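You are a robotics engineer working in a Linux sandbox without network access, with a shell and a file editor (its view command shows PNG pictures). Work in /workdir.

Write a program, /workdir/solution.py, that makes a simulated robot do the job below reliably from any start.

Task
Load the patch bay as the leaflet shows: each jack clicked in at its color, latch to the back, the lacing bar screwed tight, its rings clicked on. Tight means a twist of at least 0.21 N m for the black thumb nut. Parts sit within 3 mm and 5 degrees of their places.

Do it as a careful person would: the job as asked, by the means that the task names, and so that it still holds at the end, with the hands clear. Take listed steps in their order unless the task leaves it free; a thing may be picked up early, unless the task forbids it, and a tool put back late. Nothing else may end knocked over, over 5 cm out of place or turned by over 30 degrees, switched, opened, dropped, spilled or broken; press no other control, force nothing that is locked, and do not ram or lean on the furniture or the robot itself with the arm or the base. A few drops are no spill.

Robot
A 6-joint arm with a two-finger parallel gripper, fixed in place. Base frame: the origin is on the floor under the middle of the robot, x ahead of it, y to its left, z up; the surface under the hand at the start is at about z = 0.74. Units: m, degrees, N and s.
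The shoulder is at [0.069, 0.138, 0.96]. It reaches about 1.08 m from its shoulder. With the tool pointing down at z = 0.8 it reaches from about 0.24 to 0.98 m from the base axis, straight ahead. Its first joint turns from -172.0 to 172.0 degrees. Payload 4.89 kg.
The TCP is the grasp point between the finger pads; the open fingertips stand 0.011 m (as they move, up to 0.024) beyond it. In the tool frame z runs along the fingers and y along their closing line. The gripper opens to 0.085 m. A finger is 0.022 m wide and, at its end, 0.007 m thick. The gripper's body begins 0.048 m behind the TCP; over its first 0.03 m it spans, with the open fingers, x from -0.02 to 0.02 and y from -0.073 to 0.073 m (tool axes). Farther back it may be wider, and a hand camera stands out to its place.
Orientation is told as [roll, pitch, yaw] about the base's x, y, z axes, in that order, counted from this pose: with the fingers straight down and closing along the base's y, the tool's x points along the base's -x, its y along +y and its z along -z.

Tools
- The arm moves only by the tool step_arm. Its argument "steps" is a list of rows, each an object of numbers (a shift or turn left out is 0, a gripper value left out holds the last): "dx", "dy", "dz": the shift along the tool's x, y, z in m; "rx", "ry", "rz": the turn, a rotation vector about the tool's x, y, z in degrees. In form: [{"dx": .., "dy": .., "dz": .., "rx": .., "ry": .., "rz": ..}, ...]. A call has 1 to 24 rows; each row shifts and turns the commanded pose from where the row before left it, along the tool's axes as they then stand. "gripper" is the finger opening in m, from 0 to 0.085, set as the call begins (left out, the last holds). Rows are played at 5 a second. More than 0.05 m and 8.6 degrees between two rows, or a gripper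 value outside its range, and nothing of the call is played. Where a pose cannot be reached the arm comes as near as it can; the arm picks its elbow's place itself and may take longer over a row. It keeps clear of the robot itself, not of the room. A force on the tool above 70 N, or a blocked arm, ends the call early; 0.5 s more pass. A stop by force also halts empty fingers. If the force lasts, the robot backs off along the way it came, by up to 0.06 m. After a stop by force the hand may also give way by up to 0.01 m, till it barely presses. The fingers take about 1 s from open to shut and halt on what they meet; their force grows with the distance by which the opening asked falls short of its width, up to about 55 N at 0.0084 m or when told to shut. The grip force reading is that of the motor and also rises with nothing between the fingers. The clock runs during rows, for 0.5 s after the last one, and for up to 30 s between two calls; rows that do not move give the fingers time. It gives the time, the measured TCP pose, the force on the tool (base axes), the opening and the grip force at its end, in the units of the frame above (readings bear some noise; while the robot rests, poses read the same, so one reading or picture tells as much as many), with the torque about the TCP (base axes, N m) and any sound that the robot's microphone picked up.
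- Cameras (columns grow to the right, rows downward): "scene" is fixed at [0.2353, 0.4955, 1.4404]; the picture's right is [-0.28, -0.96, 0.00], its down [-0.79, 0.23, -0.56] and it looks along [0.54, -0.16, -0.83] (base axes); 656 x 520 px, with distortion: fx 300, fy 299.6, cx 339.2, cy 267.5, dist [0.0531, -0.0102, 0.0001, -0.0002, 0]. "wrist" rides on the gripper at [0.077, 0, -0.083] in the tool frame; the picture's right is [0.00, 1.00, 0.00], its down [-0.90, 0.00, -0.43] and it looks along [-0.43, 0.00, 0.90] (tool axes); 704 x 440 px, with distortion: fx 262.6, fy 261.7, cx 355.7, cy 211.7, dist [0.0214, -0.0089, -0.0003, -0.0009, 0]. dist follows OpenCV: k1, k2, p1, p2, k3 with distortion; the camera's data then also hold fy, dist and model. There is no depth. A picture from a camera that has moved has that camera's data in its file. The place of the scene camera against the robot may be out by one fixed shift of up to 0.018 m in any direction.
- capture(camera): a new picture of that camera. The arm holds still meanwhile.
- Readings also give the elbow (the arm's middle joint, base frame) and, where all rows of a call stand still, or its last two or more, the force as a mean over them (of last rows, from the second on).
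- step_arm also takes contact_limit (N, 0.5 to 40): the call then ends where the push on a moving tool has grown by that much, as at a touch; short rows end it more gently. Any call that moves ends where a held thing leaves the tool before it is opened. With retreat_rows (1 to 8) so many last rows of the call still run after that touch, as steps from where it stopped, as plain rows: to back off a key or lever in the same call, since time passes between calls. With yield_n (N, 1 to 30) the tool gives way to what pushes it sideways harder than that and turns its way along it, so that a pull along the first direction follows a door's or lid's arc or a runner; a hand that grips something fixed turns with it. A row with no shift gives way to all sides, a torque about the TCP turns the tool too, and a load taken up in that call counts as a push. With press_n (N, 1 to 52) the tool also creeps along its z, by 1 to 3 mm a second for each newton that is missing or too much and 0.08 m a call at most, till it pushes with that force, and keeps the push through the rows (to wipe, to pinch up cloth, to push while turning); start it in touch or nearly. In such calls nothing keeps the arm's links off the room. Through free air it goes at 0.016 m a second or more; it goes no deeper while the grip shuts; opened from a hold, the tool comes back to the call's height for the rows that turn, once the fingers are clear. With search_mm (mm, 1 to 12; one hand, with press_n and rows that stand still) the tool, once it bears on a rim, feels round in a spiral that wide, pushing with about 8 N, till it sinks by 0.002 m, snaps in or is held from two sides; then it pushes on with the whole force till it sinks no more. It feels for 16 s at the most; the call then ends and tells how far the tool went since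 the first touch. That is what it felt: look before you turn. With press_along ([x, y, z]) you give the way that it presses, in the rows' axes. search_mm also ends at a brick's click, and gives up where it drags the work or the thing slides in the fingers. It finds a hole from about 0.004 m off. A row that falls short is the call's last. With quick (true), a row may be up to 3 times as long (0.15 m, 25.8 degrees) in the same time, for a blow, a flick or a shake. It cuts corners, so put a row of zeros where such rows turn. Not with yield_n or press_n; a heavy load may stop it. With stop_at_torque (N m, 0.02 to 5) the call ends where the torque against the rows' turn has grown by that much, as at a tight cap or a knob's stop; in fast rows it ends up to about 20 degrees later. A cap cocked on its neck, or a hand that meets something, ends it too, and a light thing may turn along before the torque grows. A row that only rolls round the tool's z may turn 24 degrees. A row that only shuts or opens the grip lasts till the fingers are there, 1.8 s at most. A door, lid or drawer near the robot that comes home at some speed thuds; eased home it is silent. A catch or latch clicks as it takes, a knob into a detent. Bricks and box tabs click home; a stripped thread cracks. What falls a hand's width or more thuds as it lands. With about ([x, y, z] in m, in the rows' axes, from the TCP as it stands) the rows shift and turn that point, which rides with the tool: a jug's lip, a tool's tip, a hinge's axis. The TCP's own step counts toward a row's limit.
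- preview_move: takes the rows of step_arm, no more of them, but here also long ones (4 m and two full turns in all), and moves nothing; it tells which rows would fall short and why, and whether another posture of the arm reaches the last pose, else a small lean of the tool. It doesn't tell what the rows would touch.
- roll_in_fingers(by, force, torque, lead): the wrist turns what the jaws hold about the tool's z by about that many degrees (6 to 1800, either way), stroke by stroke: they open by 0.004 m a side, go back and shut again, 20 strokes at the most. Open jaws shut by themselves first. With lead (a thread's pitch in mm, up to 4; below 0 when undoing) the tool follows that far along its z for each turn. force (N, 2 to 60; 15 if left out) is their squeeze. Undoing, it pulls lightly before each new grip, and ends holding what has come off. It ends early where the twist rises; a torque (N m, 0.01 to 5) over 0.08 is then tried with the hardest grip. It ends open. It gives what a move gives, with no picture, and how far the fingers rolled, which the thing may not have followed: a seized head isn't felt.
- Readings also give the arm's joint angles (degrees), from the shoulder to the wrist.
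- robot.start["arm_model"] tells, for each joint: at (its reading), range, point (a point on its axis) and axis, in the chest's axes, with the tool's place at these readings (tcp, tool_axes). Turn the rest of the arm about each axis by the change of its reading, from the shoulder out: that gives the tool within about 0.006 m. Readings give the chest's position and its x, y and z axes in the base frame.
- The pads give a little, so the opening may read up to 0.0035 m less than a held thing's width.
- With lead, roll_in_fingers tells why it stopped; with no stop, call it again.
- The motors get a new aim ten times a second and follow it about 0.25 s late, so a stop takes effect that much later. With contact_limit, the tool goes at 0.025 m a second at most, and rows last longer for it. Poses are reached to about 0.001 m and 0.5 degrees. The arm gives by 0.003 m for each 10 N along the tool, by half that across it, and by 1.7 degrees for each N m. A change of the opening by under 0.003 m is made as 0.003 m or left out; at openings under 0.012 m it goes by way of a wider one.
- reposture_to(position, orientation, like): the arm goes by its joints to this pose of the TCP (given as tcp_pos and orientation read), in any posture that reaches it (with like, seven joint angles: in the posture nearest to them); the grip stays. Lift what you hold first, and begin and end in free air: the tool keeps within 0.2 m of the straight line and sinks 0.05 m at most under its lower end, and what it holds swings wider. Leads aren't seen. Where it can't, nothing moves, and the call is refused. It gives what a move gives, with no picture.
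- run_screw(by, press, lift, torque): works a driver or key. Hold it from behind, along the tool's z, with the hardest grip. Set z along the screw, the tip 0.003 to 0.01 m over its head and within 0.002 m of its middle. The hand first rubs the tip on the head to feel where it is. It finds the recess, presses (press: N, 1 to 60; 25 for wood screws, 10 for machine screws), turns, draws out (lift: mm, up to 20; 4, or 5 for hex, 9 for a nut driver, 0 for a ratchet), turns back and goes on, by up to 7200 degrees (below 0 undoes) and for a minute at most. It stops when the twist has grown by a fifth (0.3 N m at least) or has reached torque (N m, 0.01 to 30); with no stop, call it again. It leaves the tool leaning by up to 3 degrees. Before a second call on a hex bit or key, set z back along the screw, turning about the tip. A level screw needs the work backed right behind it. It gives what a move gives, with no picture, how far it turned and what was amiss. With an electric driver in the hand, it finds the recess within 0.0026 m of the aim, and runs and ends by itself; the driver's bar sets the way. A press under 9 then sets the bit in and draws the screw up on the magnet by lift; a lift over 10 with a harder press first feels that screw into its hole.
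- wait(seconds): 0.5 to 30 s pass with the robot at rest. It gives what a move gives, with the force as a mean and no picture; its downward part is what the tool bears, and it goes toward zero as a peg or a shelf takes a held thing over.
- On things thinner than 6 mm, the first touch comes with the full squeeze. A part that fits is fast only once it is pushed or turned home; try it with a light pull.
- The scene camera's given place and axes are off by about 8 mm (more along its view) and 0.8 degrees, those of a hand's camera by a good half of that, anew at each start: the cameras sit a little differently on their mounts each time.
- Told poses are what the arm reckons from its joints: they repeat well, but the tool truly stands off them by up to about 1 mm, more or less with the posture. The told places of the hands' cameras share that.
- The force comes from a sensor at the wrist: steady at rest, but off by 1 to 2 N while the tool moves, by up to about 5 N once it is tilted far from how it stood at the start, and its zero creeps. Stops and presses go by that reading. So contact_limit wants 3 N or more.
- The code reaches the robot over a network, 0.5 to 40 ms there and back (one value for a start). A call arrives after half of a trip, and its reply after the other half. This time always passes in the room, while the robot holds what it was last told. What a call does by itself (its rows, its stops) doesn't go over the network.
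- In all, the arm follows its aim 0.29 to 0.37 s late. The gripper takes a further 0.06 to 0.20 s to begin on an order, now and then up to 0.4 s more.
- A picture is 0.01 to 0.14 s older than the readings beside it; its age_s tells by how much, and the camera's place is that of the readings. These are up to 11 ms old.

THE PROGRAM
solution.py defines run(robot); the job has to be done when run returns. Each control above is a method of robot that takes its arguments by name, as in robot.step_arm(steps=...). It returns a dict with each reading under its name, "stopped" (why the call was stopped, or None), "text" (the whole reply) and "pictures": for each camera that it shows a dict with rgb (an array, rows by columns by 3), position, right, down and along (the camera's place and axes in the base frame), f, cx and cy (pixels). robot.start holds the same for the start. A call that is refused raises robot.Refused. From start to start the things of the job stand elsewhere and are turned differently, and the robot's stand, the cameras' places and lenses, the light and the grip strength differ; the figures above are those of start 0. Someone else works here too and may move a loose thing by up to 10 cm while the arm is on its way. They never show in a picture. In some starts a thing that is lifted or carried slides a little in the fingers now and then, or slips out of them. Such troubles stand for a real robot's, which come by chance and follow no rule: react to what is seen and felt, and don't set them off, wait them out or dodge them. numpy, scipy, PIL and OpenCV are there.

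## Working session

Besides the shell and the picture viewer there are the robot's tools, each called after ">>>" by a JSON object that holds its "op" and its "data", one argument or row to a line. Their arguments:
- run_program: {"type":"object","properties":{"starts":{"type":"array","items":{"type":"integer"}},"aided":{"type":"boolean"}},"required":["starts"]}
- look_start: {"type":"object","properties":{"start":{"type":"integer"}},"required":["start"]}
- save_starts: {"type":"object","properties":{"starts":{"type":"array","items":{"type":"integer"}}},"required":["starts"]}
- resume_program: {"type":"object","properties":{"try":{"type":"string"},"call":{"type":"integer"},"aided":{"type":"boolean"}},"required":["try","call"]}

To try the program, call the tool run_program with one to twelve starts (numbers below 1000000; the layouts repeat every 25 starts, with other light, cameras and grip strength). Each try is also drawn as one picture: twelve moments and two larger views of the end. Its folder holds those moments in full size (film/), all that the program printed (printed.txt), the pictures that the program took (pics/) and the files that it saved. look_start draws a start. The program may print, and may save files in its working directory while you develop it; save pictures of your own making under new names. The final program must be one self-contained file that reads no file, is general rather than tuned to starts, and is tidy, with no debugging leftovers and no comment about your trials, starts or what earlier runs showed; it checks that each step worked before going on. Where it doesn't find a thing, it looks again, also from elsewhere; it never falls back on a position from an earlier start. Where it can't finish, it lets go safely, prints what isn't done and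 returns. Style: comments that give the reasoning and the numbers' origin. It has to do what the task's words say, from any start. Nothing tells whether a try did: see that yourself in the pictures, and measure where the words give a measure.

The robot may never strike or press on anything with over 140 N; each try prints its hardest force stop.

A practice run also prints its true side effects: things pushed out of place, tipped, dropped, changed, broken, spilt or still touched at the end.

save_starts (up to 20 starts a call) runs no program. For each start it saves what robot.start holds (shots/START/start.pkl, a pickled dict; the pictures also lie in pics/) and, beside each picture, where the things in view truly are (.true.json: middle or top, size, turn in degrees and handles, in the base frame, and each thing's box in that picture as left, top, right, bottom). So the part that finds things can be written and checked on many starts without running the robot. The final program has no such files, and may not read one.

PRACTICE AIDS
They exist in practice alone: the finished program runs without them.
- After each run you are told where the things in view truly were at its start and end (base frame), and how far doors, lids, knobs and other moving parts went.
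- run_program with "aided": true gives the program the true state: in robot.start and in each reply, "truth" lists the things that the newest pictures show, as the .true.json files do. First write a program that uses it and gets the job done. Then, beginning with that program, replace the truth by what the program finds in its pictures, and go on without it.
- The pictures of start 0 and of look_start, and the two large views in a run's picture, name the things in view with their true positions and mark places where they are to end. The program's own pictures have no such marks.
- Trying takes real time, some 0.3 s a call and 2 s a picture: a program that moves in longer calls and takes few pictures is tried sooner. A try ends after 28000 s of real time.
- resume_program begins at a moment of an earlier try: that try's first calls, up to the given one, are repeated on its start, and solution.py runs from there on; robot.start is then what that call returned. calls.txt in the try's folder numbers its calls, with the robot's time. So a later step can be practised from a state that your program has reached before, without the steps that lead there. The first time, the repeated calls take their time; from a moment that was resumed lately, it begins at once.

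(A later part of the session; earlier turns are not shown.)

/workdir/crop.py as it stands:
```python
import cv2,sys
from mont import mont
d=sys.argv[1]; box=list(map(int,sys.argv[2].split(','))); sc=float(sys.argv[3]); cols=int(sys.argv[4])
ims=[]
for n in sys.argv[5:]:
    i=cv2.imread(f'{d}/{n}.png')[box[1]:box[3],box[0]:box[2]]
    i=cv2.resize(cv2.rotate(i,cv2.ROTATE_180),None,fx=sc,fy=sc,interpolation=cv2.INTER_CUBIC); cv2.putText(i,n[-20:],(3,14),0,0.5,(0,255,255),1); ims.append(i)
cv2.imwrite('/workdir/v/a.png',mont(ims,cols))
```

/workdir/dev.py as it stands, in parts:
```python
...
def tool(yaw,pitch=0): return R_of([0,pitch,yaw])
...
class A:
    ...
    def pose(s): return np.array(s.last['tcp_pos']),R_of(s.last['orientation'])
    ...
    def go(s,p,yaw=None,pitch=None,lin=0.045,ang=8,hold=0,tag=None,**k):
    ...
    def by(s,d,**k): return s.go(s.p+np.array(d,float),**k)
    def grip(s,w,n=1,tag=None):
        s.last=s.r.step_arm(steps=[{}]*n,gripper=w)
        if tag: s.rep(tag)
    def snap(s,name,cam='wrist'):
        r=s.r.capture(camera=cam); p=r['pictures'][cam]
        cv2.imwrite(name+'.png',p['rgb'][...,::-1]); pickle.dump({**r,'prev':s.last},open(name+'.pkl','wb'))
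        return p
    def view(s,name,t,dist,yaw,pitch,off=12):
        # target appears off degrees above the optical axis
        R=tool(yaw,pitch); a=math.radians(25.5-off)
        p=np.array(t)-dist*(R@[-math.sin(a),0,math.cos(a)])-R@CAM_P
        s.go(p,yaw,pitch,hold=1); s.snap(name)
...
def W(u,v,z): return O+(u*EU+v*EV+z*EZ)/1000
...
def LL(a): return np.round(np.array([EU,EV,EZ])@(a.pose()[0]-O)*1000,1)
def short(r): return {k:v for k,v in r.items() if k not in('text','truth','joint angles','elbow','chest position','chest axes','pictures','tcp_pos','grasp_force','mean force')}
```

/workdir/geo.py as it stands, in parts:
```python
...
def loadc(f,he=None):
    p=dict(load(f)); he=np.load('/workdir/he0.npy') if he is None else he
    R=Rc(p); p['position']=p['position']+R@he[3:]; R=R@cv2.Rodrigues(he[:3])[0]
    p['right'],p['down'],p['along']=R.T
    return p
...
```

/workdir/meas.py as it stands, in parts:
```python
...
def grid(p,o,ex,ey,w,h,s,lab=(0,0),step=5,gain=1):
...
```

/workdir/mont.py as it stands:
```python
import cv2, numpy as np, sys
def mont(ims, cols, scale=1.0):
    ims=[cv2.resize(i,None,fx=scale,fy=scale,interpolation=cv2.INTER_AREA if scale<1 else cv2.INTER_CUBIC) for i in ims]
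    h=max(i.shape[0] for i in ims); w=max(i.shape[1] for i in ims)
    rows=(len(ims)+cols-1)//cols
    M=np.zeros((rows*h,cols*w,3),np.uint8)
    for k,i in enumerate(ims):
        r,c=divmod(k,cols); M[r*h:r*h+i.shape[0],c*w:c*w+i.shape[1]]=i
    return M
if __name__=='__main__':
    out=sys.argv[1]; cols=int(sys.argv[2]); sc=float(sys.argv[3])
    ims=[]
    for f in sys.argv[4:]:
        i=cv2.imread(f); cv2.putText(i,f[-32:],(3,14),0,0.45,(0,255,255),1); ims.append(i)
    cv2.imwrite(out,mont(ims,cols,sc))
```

```bash
cd /workdir && head -22 runs/016_start0/printed.txt | cut -c1-300
```

```text
open [168.   50.1 118.5] [None, 164.0, [0.1, -0.6, -123.2], [0.6, 0.0, 0.6], [-0.01, 0.05, 0.0], 0.0359]
off 167.5 [0.6626, 0.2351, 0.8599] e [0.6 2.7 1.2] [-0.4, -0.4, 177.3] F [0.5, -0.7, 0.0] T [0.08, 0.04, -0.02] w 0.0359 0.1  
shut [168.   50.8 120.6] [None, 169.0, [0.0, -0.4, 177.3], [-0.3, -7.6, 1.0], [-0.15, 0.08, -0.01], 0.0277]
turn [167.8  50.4 119.5] [None, 173.8, [-0.2, 0.0, -122.6], [-3.1, -6.2, 1.8], [-0.08, -0.06, 0.03], 0.0277]
shut [168.3  50.2 118.8] [None, 180.5, [-0.5, -0.4, 177.2], [1.0, 0.4, 0.4], [0.0, 0.11, -0.01], 0.0277]
turn [168.2  50.1 117.8] [None, 185.4, [-0.1, 0.5, -123.0], [0.5, -0.6, 2.0], [0.02, -0.11, 0.02], 0.0277]
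shut [168.2  50.5 116.9] [None, 191.4, [-0.4, -0.4, 177.3], [0.7, -1.5, 0.0], [0.01, 0.01, -0.02], 0.0261]
turn [168.   50.2 116.1] [None, 195.1, [-0.1, 0.2, -123.0], [-0.2, -0.3, 2.5], [-0.08, -0.21, 0.05], 0.0261]
shut [168.2  50.4 115.6] [None, 201.9, [-0.4, -0.5, 177.3], [0.8, -1.5, 0.3], [0.15, 0.11, 0.01], 0.0277]
turn [168.   50.1 114.7] [None, 205.5, [0.0, 0.3, -122.8], [-0.4, 0.0, 3.1], [-0.11, -0.27, 0.01], 0.0277]
shut [168.2  50.5 114. ] [None, 212.0, [-0.4, -0.5, 177.2], [1.3, -1.5, 0.2], [0.09, 0.13, 0.0], 0.0277]
turn [168.2  50.1 113. ] [None, 217.3, [0.0, 0.6, -122.8], [-0.8, -0.1, 0.4], [-0.13, -0.3, 0.01], 0.0277]
shut [168.1  50.5 112.5] [None, 223.5, [-0.4, -0.2, 177.2], [0.6, -0.7, 0.0], [0.01, 0.02, 0.0], 0.0261]
turn [168.2  50.  111.8] [None, 228.4, [-0.2, 0.4, -122.8], [0.1, -0.3, 2.4], [-0.05, -0.13, 0.03], 0.0261]
shut [168.3  50.1 110.9] [None, 234.4, [-0.5, -0.6, 177.2], [0.0, -0.8, 0.5], [0.01, 0.06, -0.01], 0.0277]
turn [168.2  50.1 110.7] ['stopped in row 4: the torque grew by the amount asked; the commanded pose is now the measured one', 235.8, [-0.1, -0.6, 131.5], [0.4, -0.3, 0.7], [-0.03, 0.13, -0.17], 0.0277, 'the torque grew by the amount asked; the commanded pose is now the measured one']
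tight [168.2  50.1 110.7] [None, 237.2, [-0.1, -0.6, 129.3], [-0.1, -1.3, 1.4], [0.21, 0.31, 0.1], 0.0277]
tight [168.2  50.1 110.6] [None, 238.7, [0.0, -0.6, 125.2], [-0.9, -1.7, 1.3], [0.3, 0.11, 0.11], 0.0277]
tight [168.2  50.1 110.6] [None, 240.2, [0.0, -0.6, 121.2], [2.1, -0.1, -0.2], [0.22, 0.09, 0.17], 0.0277]
tight [168.2  50.1 110.6] [None, 241.7, [0.0, -0.5, 117.3], [-0.1, -1.3, 1.3], [0.05, 0.04, 0.23], 0.0277]
tight [168.2  50.1 110.5] [None, 243.2, [0.0, -0.6, 113.5], [-0.1, -0.5, 1.2], [-0.21, 0.02, 0.25], 0.0277]
tight [168.2  50.1 110.5] [None, 244.7, [0.0, -0.6, 109.5], [-0.2, -1.0, 1.3], [0.03, -0.06, 0.28], 0.0277]
```

```bash
cd /workdir && tail -3 runs/016_start0/calls.txt; cat > solution.py <<'E'
import sys; sys.path.insert(0,'/workdir')
from dev import *
def run(robot):
    a=A(robot)
    def S(tag,r): a.last=r; d=short(r); d.pop("joints allow a turn about the tool's z of",0); print(tag,LL(a),list(d.values())); return r
    a.go([0.62,0.1,0.95],0,0); a.grip(0.048)
    yw=-102.6; g=np.array([0.7005,0.1179,0.752]); G=np.array([-0.002,0,0.018])
    R=tool(yw,45); p=g-R@G
    a.go(p-R[:,2]*0.08+[0,0,0.05],yw,45); a.go(p-R[:,2]*0.05); a.snap('r0'); a.go(p,hold=1,tag='at'); a.snap('r1'); a.grip(0,tag='grip'); a.by([0,0,0.12]); a.snap('r2')
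    s=np.array([0.6,-0.02,0.754]); yw=0; R=tool(yw,-45); p=s-R@G
    a.go(p+[0,0,0.1],yw,-45); a.go(p+[0,0,0.006],hold=1); a.snap('r3'); a.by([0,0,-0.012],lin=0.002,contact_limit=4,tag='touch'); print(p)
    a.grip(0.048); a.by(-R[:,2]*0.06); a.snap('r4')
    a.view('r5',s,0.12,0,-35); a.view('r6',s,0.12,90,-35); a.view('r7',s,0.16,90,25)
    a.go(s+[0,0,0.1],90,0); a.grip(0.04); a.go([s[0],s[1],0.74+0.0235+0.010],hold=1,tag='at'); a.snap('r8'); a.grip(0,tag='grip'); a.by([0,0,0.14]); a.snap('r9')
    a.go(W(104,50.6,90+33.5+20),90,0); a.go(W(104,50.6,90+33.5+3),hold=1); a.snap('r10')
    a.by([0,0,-0.025],lin=0.002,contact_limit=4,hold=1); S('touch',a.last); a.snap('r11')
E
```

```text
159 261.9 s roll_in_fingers
160 263.0 s step_arm
161 263.0 s capture
```

>>> {"op": "resume_program", "data": {
  "try": "016_start0",
  "call": 161
}}

```text
start 0: the program ran to its end; ended at 307 s after 35 calls; force stops 0; side effects: pp ring1 is still touched; picture: runs/017_start0/film.png
truly, at the start (base frame, m): lacing bar middle [0.747, 0.482, 0.748], turned -83.0 degrees; bar spacer middle [0.465, 0.464, 0.761], turned -88.0 degrees; bar spacer middle [0.68, -0.062, 0.761], turned -142.0 degrees; blue network jack middle [0.474, 0.229, 0.748], turned -103.0 degrees; blue network jack middle [0.546, 0.727, 0.748], turned 66.0 degrees; yellow network jack middle [0.452, 0.622, 0.748], turned 46.0 degrees; blue network jack middle [0.544, 0.449, 0.748], turned 119.0 degrees; cream coax coupler middle [0.465, 0.41, 0.748], turned -43.0 degrees; red network jack middle [0.421, 0.205, 0.748], turned -114.0 degrees; green network jack middle [0.523, 0.337, 0.748], turned -105.0 degrees; blue network jack middle [0.38, 0.665, 0.748], turned -179.0 degrees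; yellow network jack middle [0.55, 0.562, 0.748], turned -134.0 degrees; cream coax coupler middle [0.468, 0.685, 0.748], turned 59.0 degrees; red network jack middle [0.456, 0.123, 0.748], turned 114.0 degrees; green network jack middle [0.53, 0.194, 0.748], turned -106.0 degrees; black thumb nut middle [0.655, 0.72, 0.749], turned -120.0 degrees
truly, at the end (base frame, m): lacing bar middle [0.663, 0.4, 0.822], turned -90.0 degrees; bar spacer middle [0.662, 0.568, 0.793], turned -88.0 degrees; bar spacer middle [0.662, 0.232, 0.793], turned -142.0 degrees; blue network jack middle [0.474, 0.229, 0.748], turned -103.0 degrees; blue network jack middle [0.546, 0.727, 0.748], turned 66.0 degrees; yellow network jack middle [0.452, 0.622, 0.748], turned 46.0 degrees; blue network jack middle [0.544, 0.449, 0.748], turned 119.0 degrees; cream coax coupler middle [0.465, 0.41, 0.748], turned -43.0 degrees; red network jack middle [0.421, 0.205, 0.748], turned -114.0 degrees; green network jack middle [0.523, 0.337, 0.748], turned -105.0 degrees; blue network jack middle [0.38, 0.665, 0.748], turned -179.0 degrees; yellow network jack middle [0.55, 0.562, 0.748], turned -134.0 degrees; cream coax coupler middle [0.468, 0.685, 0.748], turned 59.0 degrees; red network jack middle [0.456, 0.123, 0.748], turned 114.0 degrees; green network jack middle [0.53, 0.194, 0.748], turned -106.0 degrees; black thumb nut middle [0.655, 0.72, 0.749], turned -120.0 degrees
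at 273.5 [0.6985, 0.1071, 0.7659] e [ 0.4  0.2 -0.2] [-0.3, 45.0, -103.0] F [2.7, -1.9, 1.6] T [0.06, 0.25, 0.24] w 0.0484 0.0  
grip 275.2 [0.6985, 0.1071, 0.7659] e [ 0.4  0.2 -0.2] [-0.3, 45.0, -103.0] F [2.7, -2.0, 1.9] T [0.04, 0.23, 0.24] w 0.0339 55.1  
touch 284.0 [0.586, -0.0202, 0.7648] e [ 0.1 -0.1  0. ] [0.0, -45.0, -0.2] F [2.2, 1.8, 0.8] T [-0.22, 0.15, -0.24] w 0.0339 54.9 stopped in row 6: the force on the tool changed by as much as was aske 
[ 0.58585786 -0.02        0.76531371]
at 297.4 [0.5997, -0.0198, 0.7731] e [-0.2  0.2 -0.3] [-0.1, 0.1, 90.1] F [0.6, -0.6, 0.4] T [0.09, 0.07, 0.03] w 0.0406 0.1  
grip 298.9 [0.5997, -0.0198, 0.7732] e [-0.2  0.2 -0.2] [-0.1, 0.1, 90.1] F [1.1, -0.2, 0.2] T [0.03, 0.12, 0.02] w 0.0238 55.2  
touch [103.8  51.  114.4] ["stopped in row 9: the force on the tool changed by as much as was asked; the commanded pose now lies on the row's line, as far along as the tool got", 307.1, [0.0, 0.1, 90.1], [1.2, -0.4, 1.2], [0.05, 0.09, 0.0], 0.0238, "the force on the tool changed by as much as was asked; the commanded pose now lies on the row's line, as far along as the tool got"]
```

```bash
cd /workdir && python3 crop.py runs/017_start0 240,90,470,320 1.6 5 r1 r2 r3 r4 r5 r6 r7 r8 r10 r11
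```

```text
(no output)
```

View /workdir/v/a.png

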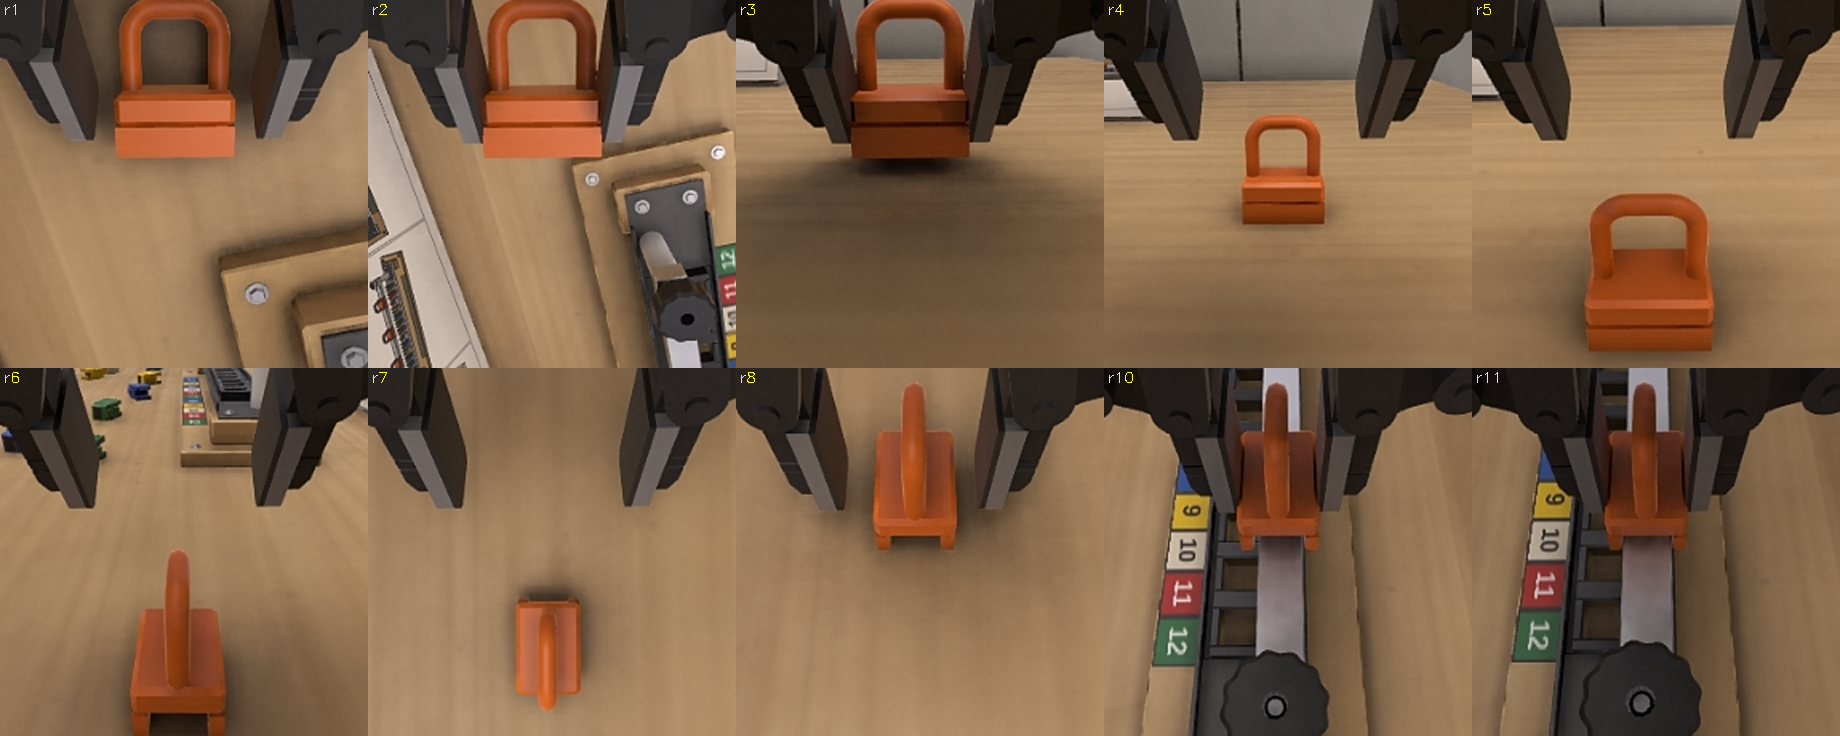

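```bash
cd /workdir && cat > solution.py <<'E'
import sys; sys.path.insert(0,'/workdir')
from dev import *
def run(robot):
    a=A(robot); a.yaw=90; a.pitch=0; a.R=tool(90,0)
    def S(tag,r): a.last=r; d=short(r); d.pop("joints allow a turn about the tool's z of",0); print(tag,LL(a),list(d.values())); return r
    for u,v in [(100,50.6),(102,50.6),(103,50.6),(105,50.6),(106,50.6),(108,50.6),(104,49),(104,52),(104,48),(104,50.6)]:
        a.by([0,0,0.006]); a.go(W(u,v,120),hold=1); l=LL(a); a.by([0,0,-0.014],lin=0.002,contact_limit=4,hold=1); print(l,LL(a),a.last['force'],a.last.get('heard')); 
    for n in (10,20,30,40):
        r=S('press',robot.step_arm(steps=[{}]*5,press_n=n))
        if r.get('heard'): break
    a.snap('a')
    S('press',robot.step_arm(steps=[{}]*5,press_n=2))
    S('pull',robot.step_arm(steps=[{'dz':-0.002}]*1+[{}]*2))
    S('open',robot.step_arm(steps=[{}],gripper=0.036))
    a.p,a.R=a.pose(); a.by([0,0,0.06]); a.view('b',W(104,50,90),0.14,0,-35); a.view('c',W(-104,50,90),0.14,0,-35); a.view('d',W(0,50,90),0.14,0,-35); a.view('e',W(0,50,90),0.3,0,0)
    a.go(W(168,50.2,170),90,0); a.go(W(168,50.2,110.3),hold=1); a.grip(0.0)
    for k in range(14):
        r=robot.step_arm(steps=[{'rz':2}]*5+[{}]*2); print(r['torque'][2],r['orientation'][2],r['width'],r.get('heard'))
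E
```

```text
(no output)
```

>>> {"op": "resume_program", "data": {
  "try": "017_start0",
  "call": 196
}}

```text
start 0: the program ran to its end; ended at 399 s after 64 calls; force stops 0; side effects: pp nut1 is still touched; picture: runs/018_start0/film.png
truly, at the start (base frame, m): lacing bar middle [0.747, 0.482, 0.748], turned -83.0 degrees; bar spacer middle [0.465, 0.464, 0.761], turned -88.0 degrees; bar spacer middle [0.68, -0.062, 0.761], turned -142.0 degrees; blue network jack middle [0.474, 0.229, 0.748], turned -103.0 degrees; blue network jack middle [0.546, 0.727, 0.748], turned 66.0 degrees; yellow network jack middle [0.452, 0.622, 0.748], turned 46.0 degrees; blue network jack middle [0.544, 0.449, 0.748], turned 119.0 degrees; cream coax coupler middle [0.465, 0.41, 0.748], turned -43.0 degrees; red network jack middle [0.421, 0.205, 0.748], turned -114.0 degrees; green network jack middle [0.523, 0.337, 0.748], turned -105.0 degrees; blue network jack middle [0.38, 0.665, 0.748], turned -179.0 degrees; yellow network jack middle [0.55, 0.562, 0.748], turned -134.0 degrees; cream coax coupler middle [0.468, 0.685, 0.748], turned 59.0 degrees; red network jack middle [0.456, 0.123, 0.748], turned 114.0 degrees; green network jack middle [0.53, 0.194, 0.748], turned -106.0 degrees; black thumb nut middle [0.655, 0.72, 0.749], turned -120.0 degrees
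truly, at the end (base frame, m): lacing bar middle [0.663, 0.4, 0.822], turned -90.0 degrees; bar spacer middle [0.662, 0.568, 0.793], turned -88.0 degrees; bar spacer middle [0.662, 0.232, 0.793], turned -142.0 degrees; blue network jack middle [0.474, 0.229, 0.748], turned -103.0 degrees; blue network jack middle [0.546, 0.727, 0.748], turned 66.0 degrees; yellow network jack middle [0.452, 0.622, 0.748], turned 46.0 degrees; blue network jack middle [0.544, 0.449, 0.748], turned 119.0 degrees; cream coax coupler middle [0.465, 0.41, 0.748], turned -43.0 degrees; red network jack middle [0.421, 0.205, 0.748], turned -114.0 degrees; green network jack middle [0.523, 0.337, 0.748], turned -105.0 degrees; blue network jack middle [0.38, 0.665, 0.748], turned -179.0 degrees; yellow network jack middle [0.55, 0.562, 0.748], turned -134.0 degrees; cream coax coupler middle [0.468, 0.685, 0.748], turned 59.0 degrees; red network jack middle [0.456, 0.123, 0.748], turned 114.0 degrees; green network jack middle [0.53, 0.194, 0.748], turned -106.0 degrees; black thumb nut middle [0.655, 0.72, 0.749], turned -120.0 degrees
[ 99.8  50.4 120.7] [ 99.9  50.9 117. ] [1.4, -0.2, -0.4] None
[102.   50.  120.5] [101.7  50.9 116.9] [1.3, -0.2, -0.8] None
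[102.7  50.8 121.1] [102.2  50.9 113.3] [1.2, 0.2, -0.5] None
[105.   50.3 120. ] [105.   50.7 117.1] [2.5, -0.3, -0.7] None
[105.9  50.2 120.6] [106.   50.4 117.3] [1.2, -0.6, -0.9] None
[107.9  50.8 120.3] [107.9  50.6 114.5] [1.2, -0.1, 0.2] None
[104.   48.6 120.3] [103.8  48.7 119.1] [1.1, -0.5, 0.2] None
[104.3  52.1 120.1] [104.5  52.1 118.1] [0.7, -0.3, -0.1] None
[104.1  47.7 119.9] [104.2  48.  118.8] [1.4, -0.7, -0.2] None
[103.9  50.8 120.2] [104.   50.8 114.6] [0.2, -0.9, 0.7] None
press [104.   50.8 114.6] [None, 343.6, [0.0, 0.2, 89.9], [-1.4, -1.5, 9.0], [0.13, 0.06, 0.0], 0.0238]
press [104.1  50.8 114.6] [None, 345.3, [-0.1, 0.0, 90.0], [-3.4, -2.5, 19.9], [0.15, 0.14, 0.01], 0.0238]
press [104.1  50.8 114.6] [None, 347.0, [-0.2, -0.1, 90.0], [-5.8, -3.4, 28.3], [0.2, 0.15, 0.02], 0.0238]
press [104.3  50.9 113.7] [None, 348.7, [-0.3, -0.2, 90.0], [-8.6, -4.1, 38.3], [0.17, 0.2, 0.04], 0.0238]
press [104.2  50.9 113.7] [None, 350.4, [0.0, 0.2, 90.0], [0.0, -1.0, 3.4], [0.1, 0.01, -0.01], 0.0238]
pull [104.   50.9 114.9] [None, 351.7, [0.0, 0.2, 90.0], [0.9, -0.3, 0.6], [0.04, 0.08, -0.02], 0.0238]
open [103.9  50.9 114.9] [None, 353.0, [0.0, 0.2, 90.0], [0.9, -0.4, 0.5], [0.04, 0.09, -0.02], 0.0355]
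0.24 80.8 0.0281 None
0.09 70.2 0.0273 None
0.18 60.8 0.0261 None
0.34 50.9 0.0261 None
0.43 41.0 0.0261 None
0.41 31.1 0.0265 None
0.34 20.6 0.0273 None
0.56 10.8 0.0277 None
0.28 0.3 0.0277 None
-0.18 -9.9 0.0269 None
0.47 -18.8 0.0261 None
0.47 -29.1 0.0273 None
0.39 -39.2 0.0281 None
0.23 -49.5 0.0277 None
```

```bash
cd /workdir && head -5 runs/018_start0/printed.txt; python3 crop.py runs/018_start0 160,20,560,320 1.5 2 b c d e
```

```text
[ 99.8  50.4 120.7] [ 99.9  50.9 117. ] [1.4, -0.2, -0.4] None
[102.   50.  120.5] [101.7  50.9 116.9] [1.3, -0.2, -0.8] None
[102.7  50.8 121.1] [102.2  50.9 113.3] [1.2, 0.2, -0.5] None
[105.   50.3 120. ] [105.   50.7 117.1] [2.5, -0.3, -0.7] None
[105.9  50.2 120.6] [106.   50.4 117.3] [1.2, -0.6, -0.9] None
```

View /workdir/v/a.png

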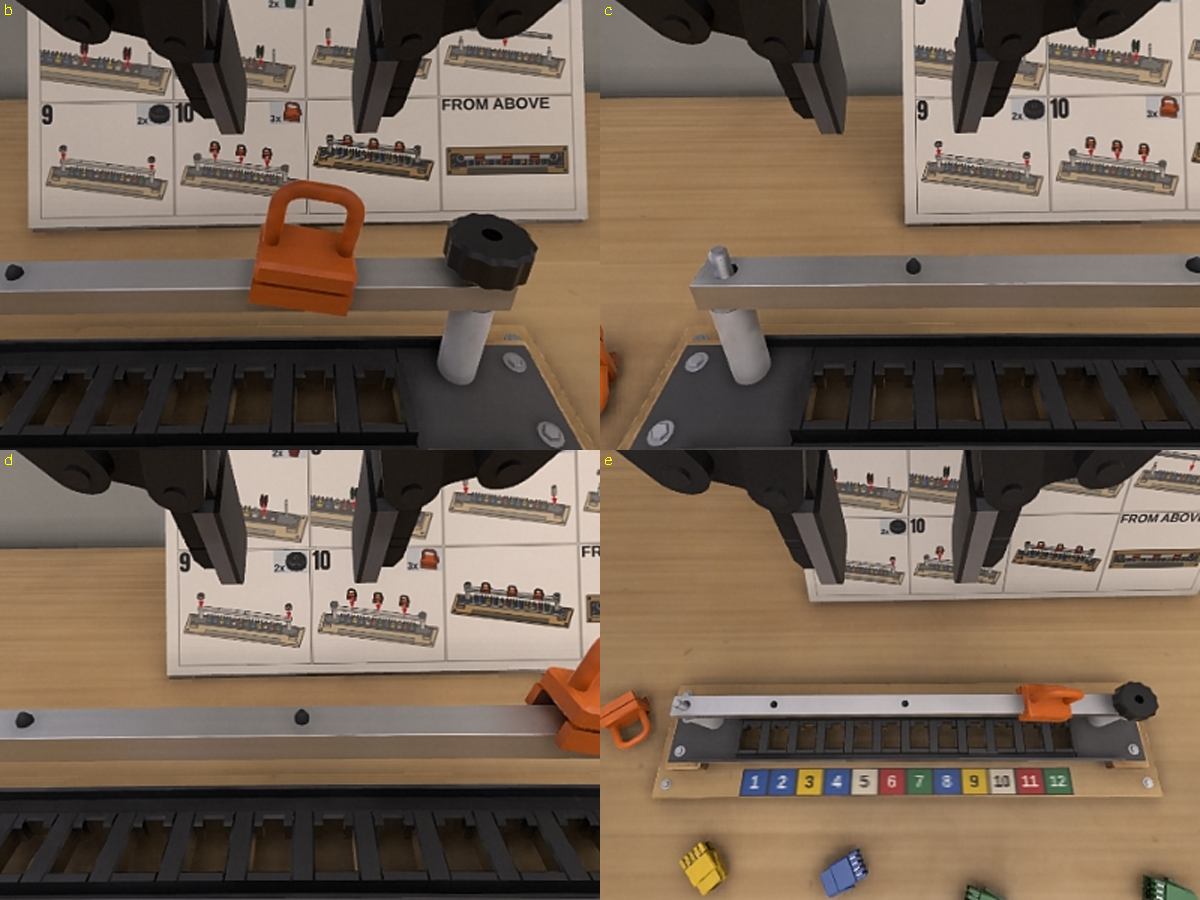

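```bash
cd /workdir && python3 - <<'E'
from meas import *
from mont import mont
ims=[]
def g(n,o,ex,ey,lab,w=50,h=40,s=0.1,st=5):
    p=loadc('runs/'+n+'.pkl'); im=grid(p,o,ex,ey,w,h,s,lab=lab,step=st); cv2.putText(im,n,(30,40),0,0.5,(255,255,255)); ims.append(im)
g('018_start0/c',W(-100,50.5,88),EU,EZ,(-100,88))
g('018_start0/d',W(0,50.5,88),EU,EZ,(0,88))
g('018_start0/d',W(-100,50.5,88),EU,EZ,(-100,88))
g('018_start0/c',W(-168,50.2,88),EU,EZ,(-168,88))
g('013_start0/n0',W(100,50,86),EU,EV,(100,50))
g('013_start0/n0',W(0,50,86),EU,EV,(0,50))
g('018_start0/e',W(-100,50,86),EU,EV,(-100,50))
g('018_start0/b',W(168,50,95),EU,EZ,(168,95))
ey=np.array([0,0,1.])
g('017_start0/r4',np.array([0.6-0.012,-0.02,0.765]),[0,-1,0],ey,(0,25),h=55)
g('017_start0/r4',np.array([0.6,-0.02,0.765]),[0,-1,0],ey,(0,25),h=55)
g('017_start0/r6',np.array([0.6,-0.02-0.017,0.765]),[1,0,0],ey,(0,25),h=55)
g('017_start0/r7',np.array([0.6,-0.02,0.757]),[1,0,0],[0,1,0],(0,0),h=55)
cv2.imwrite('v/a.png',mont(ims,4,0.9))
E
```

```text
(no output)
```

View /workdir/v/a.png

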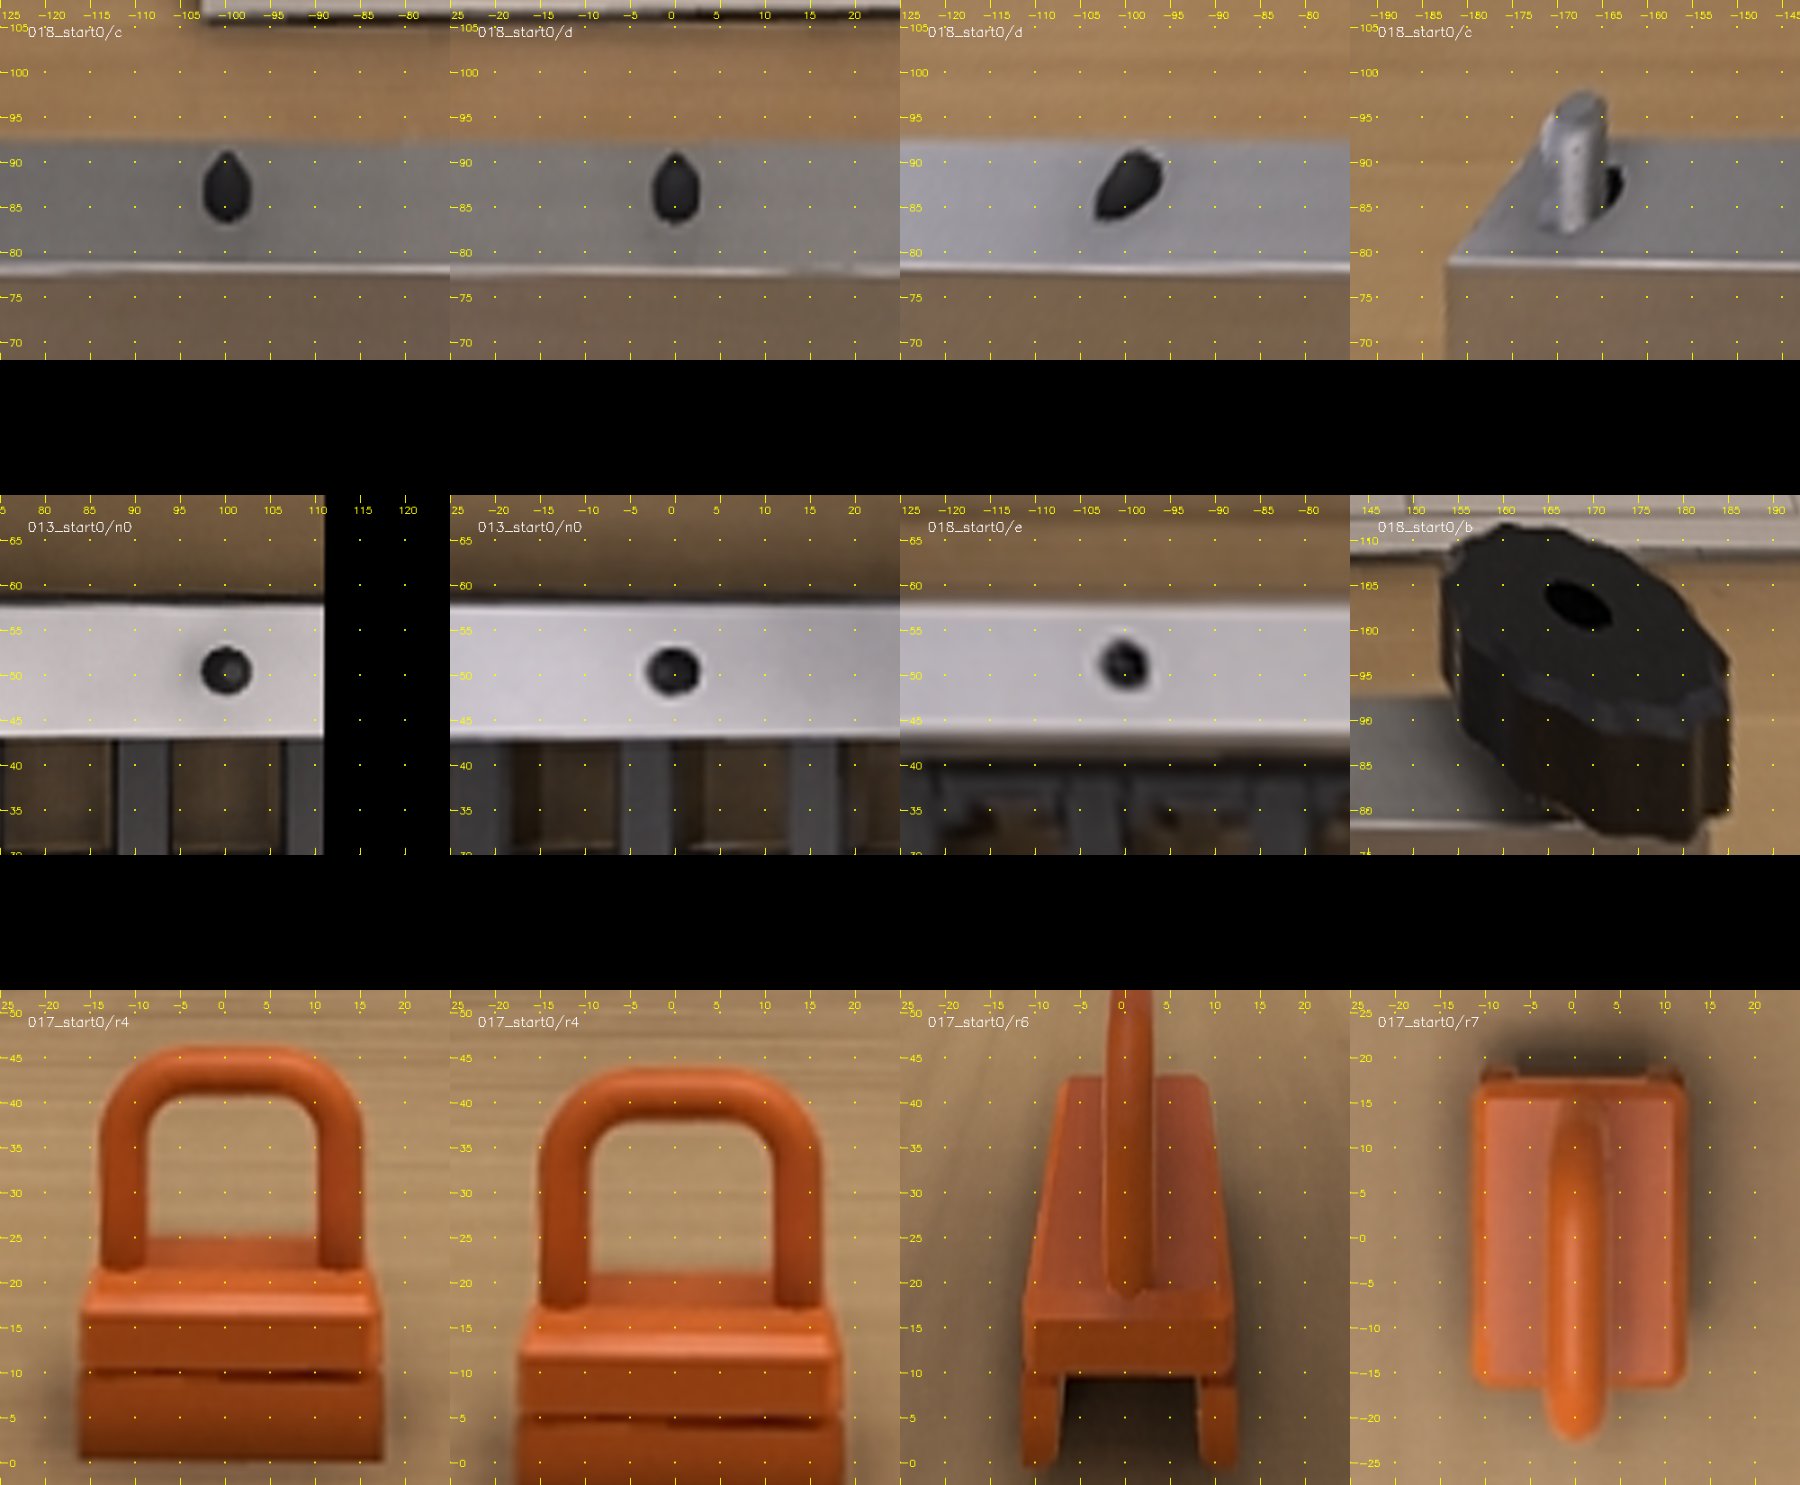

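```bash
cd /workdir && cat > solution.py <<'E'
import sys; sys.path.insert(0,'/workdir')
from dev import *
def run(robot):
    a=A(robot); a.yaw=90; a.pitch=0; a.R=tool(90,0)
    def S(tag,r): a.last=r; d=short(r); d.pop("joints allow a turn about the tool's z of",0); print(tag,LL(a),list(d.values())); return r
    for u,v in [(100,50.3),(100,50.0),(99,50.2),(101,50.2),(98,50.2),(101.5,49.2)]:
        a.by([0,0,0.010]); a.go(W(u,v,121),hold=1); l=LL(a); a.by([0,0,-0.016],lin=0.002,contact_limit=4,hold=1); print(l,LL(a),a.last['force'],a.last.get('heard')); 
    r=S('search',robot.step_arm(steps=[{}]*3,press_n=30,search_mm=2))
    if not r.get('heard'): r=S('search',robot.step_arm(steps=[{}]*3,press_n=30,search_mm=3))
    for n in (40,48):
        if r.get('heard'): break
        r=S('press',robot.step_arm(steps=[{}]*5,press_n=n))
    a.snap('a')
    S('press',robot.step_arm(steps=[{}]*5,press_n=2))
    S('pull',robot.step_arm(steps=[{'dz':-0.002}]*1+[{}]*2))
    S('pull',robot.step_arm(steps=[{'dz':-0.002}]*1+[{}]*2))
    S('open',robot.step_arm(steps=[{}],gripper=0.036))
    a.p,a.R=a.pose(); a.by([0,0,0.06]); a.view('b',W(100,50,90),0.14,0,-35)
E
```

```text
(no output)
```

>>> {"op": "resume_program", "data": {
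  "try": "017_start0",
  "call": 196
}}

```text
start 0: the program ran to its end; ended at 345 s after 27 calls; force stops 0; side effects: none; picture: runs/019_start0/film.png
truly, at the start (base frame, m): lacing bar middle [0.747, 0.482, 0.748], turned -83.0 degrees; bar spacer middle [0.465, 0.464, 0.761], turned -88.0 degrees; bar spacer middle [0.68, -0.062, 0.761], turned -142.0 degrees; blue network jack middle [0.474, 0.229, 0.748], turned -103.0 degrees; blue network jack middle [0.546, 0.727, 0.748], turned 66.0 degrees; yellow network jack middle [0.452, 0.622, 0.748], turned 46.0 degrees; blue network jack middle [0.544, 0.449, 0.748], turned 119.0 degrees; cream coax coupler middle [0.465, 0.41, 0.748], turned -43.0 degrees; red network jack middle [0.421, 0.205, 0.748], turned -114.0 degrees; green network jack middle [0.523, 0.337, 0.748], turned -105.0 degrees; blue network jack middle [0.38, 0.665, 0.748], turned -179.0 degrees; yellow network jack middle [0.55, 0.562, 0.748], turned -134.0 degrees; cream coax coupler middle [0.468, 0.685, 0.748], turned 59.0 degrees; red network jack middle [0.456, 0.123, 0.748], turned 114.0 degrees; green network jack middle [0.53, 0.194, 0.748], turned -106.0 degrees; black thumb nut middle [0.655, 0.72, 0.749], turned -120.0 degrees
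truly, at the end (base frame, m): lacing bar middle [0.663, 0.4, 0.822], turned -90.0 degrees; bar spacer middle [0.662, 0.568, 0.793], turned -88.0 degrees; bar spacer middle [0.662, 0.232, 0.793], turned -142.0 degrees; blue network jack middle [0.474, 0.229, 0.748], turned -103.0 degrees; blue network jack middle [0.546, 0.727, 0.748], turned 66.0 degrees; yellow network jack middle [0.452, 0.622, 0.748], turned 46.0 degrees; blue network jack middle [0.544, 0.449, 0.748], turned 119.0 degrees; cream coax coupler middle [0.465, 0.41, 0.748], turned -43.0 degrees; red network jack middle [0.421, 0.205, 0.748], turned -114.0 degrees; green network jack middle [0.523, 0.337, 0.748], turned -105.0 degrees; blue network jack middle [0.38, 0.665, 0.748], turned -179.0 degrees; yellow network jack middle [0.55, 0.562, 0.748], turned -134.0 degrees; cream coax coupler middle [0.468, 0.685, 0.748], turned 59.0 degrees; red network jack middle [0.456, 0.123, 0.748], turned 114.0 degrees; green network jack middle [0.53, 0.194, 0.748], turned -106.0 degrees; black thumb nut middle [0.655, 0.72, 0.749], turned -120.0 degrees
[100.1  50.5 121.4] [100.   50.7 112.6] [1.7, -0.1, -0.1] None
[ 99.6  50.  121.9] [ 99.9  50.4 117.4] [0.9, 0.1, 0.8] None
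[ 98.5  49.6 121.1] [ 98.5  50.6 117.4] [1.6, -0.3, -0.8] None
[101.4  50.2 121.6] [100.1  50.5 112.4] [2.3, -0.2, 0.2] None
[ 97.9  50.3 121.8] [ 99.3  50.6 111.1] [2.2, -3.7, 1.4] None
[101.   48.9 121.4] [101.   49.1 118.9] [0.8, 0.2, -0.3] None
search [100.1  51.  110. ] ['stopped in row 3: it sank and bears again, or is held from two sides; the commanded pose is now the measured one', 333.6, [0.0, 0.0, 90.2], [1.1, -0.6, 1.7], [0.11, 0.01, 0.03], 0.0238, [0.002, 0.001, -0.0088], 'snap', 'it sank and bears again, or is held from two sides; the commanded pose is now the measured one']
press [100.1  51.  110. ] [None, 335.3, [-0.1, 0.0, 90.2], [0.7, -0.5, 0.4], [0.08, 0.01, 0.02], 0.0238]
pull [100.1  51.  110. ] [None, 336.6, [-0.1, 0.0, 90.2], [0.4, -0.6, -2.6], [0.07, -0.01, 0.02], 0.0238]
pull [100.1  51.  110. ] [None, 337.8, [-0.1, 0.0, 90.2], [0.4, -0.8, -8.9], [0.08, 0.01, 0.02], 0.0238]
open [100.1  51.  110. ] [None, 339.9, [-0.1, 0.0, 90.2], [0.3, -0.1, 0.2], [0.01, -0.01, 0.02], 0.0355]
off 341.0 [0.6629, 0.3007, 0.9142] e [0.2 0.4 4.2] [-0.1, 0.0, 90.2] F [0.9, -0.2, -0.7] T [0.01, 0.07, -0.03] w 0.0355 0.2
```

```bash
cd /workdir && ls runs/019_start0/pics | head; cat runs/019_start0/pics/*wrist.json | head -c 900; python3 - <<'E'
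import cv2,numpy as np
from mont import mont
ims=[]
for s,n in [(1,'V20'),(2,'V50'),(5,'V50'),(6,'V50'),(8,'V20'),(11,'V50')]:
    im=cv2.imread(f'runs/007_start{s}/{n}.png')[:300]
    L=np.log(cv2.GaussianBlur(im.astype('f4'),(0,0),0.7)+4); a=L[...,2]-L[...,1]; b=L[...,0]-L[...,1]
    m=(a-b)>np.percentile(a-b,55); wa,wb=np.median(a[m]),np.median(b[m]); print(s,wa,wb,np.median(im[m],0))
    V=np.dstack([128+(b-wb)*200,128-0*a,128+(a-wa)*200]).clip(0,255).astype('u1')
    H=np.zeros((300,300,3),'u1'); x=((a-wa)*100+150).astype(int).clip(0,299); y=(150-(b-wb)*100).astype(int).clip(0,299); H[y,x]=im
    cv2.line(H,(150,0),(150,299),(80,80,80)); cv2.line(H,(0,150),(299,150),(80,80,80))
    ims.append(np.hstack([im,V,H]))
cv2.imwrite('v/a.png',mont(ims,1))
E
```

```text
240_wrist.json
240_wrist.png
261_wrist.json
261_wrist.png
269_wrist.json
269_wrist.png
{"position": [0.6624, 0.2197, 0.9377], "right": [-1.0, -0.0005, -0.0019], "down": [-0.0013, 0.9029, 0.4299], "along": [0.0015, 0.4299, -0.9029], "f": 262.6, "cx": 355.7, "cy": 211.7, "fy": 261.7, "dist": [0.0214, -0.0089, -0.0003, -0.0009, 0], "model": "radial", "age_s": 0.04}{"position": [0.6626, 0.2232, 0.9329], "right": [-1.0, -0.0029, -0.0018], "down": [-0.0034, 0.9018, 0.4321], "along": [0.0003, 0.4321, -0.9018], "f": 262.6, "cx": 355.7, "cy": 211.7, "fy": 261.7, "dist": [0.0214, -0.0089, -0.0003, -0.0009, 0], "model": "radial", "age_s": 0.025}{"position": [0.5563, 0.2995, 0.922], "right": [-0.002, 1.0, 0.002], "down": [0.4896, -0.0007, 0.872], "along": [0.872, 0.0027, -0.4896], "f": 262.6, "cx": 355.7, "cy": 211.7, "fy": 261.7, "dist": [0.0214, -0.0089, -0.0003, -0.0009, 0], "model": "radial", "age_s": 0.043}1 0.19912434 -0.34745073 [ 82. 118. 146.]
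2 0.21314788 -0.37708807 [ 90. 134. 168.]
5 0.1722374 -0.3457775 [107. 154. 184.]
6 0.23535633 -0.35997343 [ 94. 138. 176.]
8 0.16610527 -0.3382883 [121. 172. 204.]
11 -0.083535194 -0.18517065 [116. 137. 128.]
```

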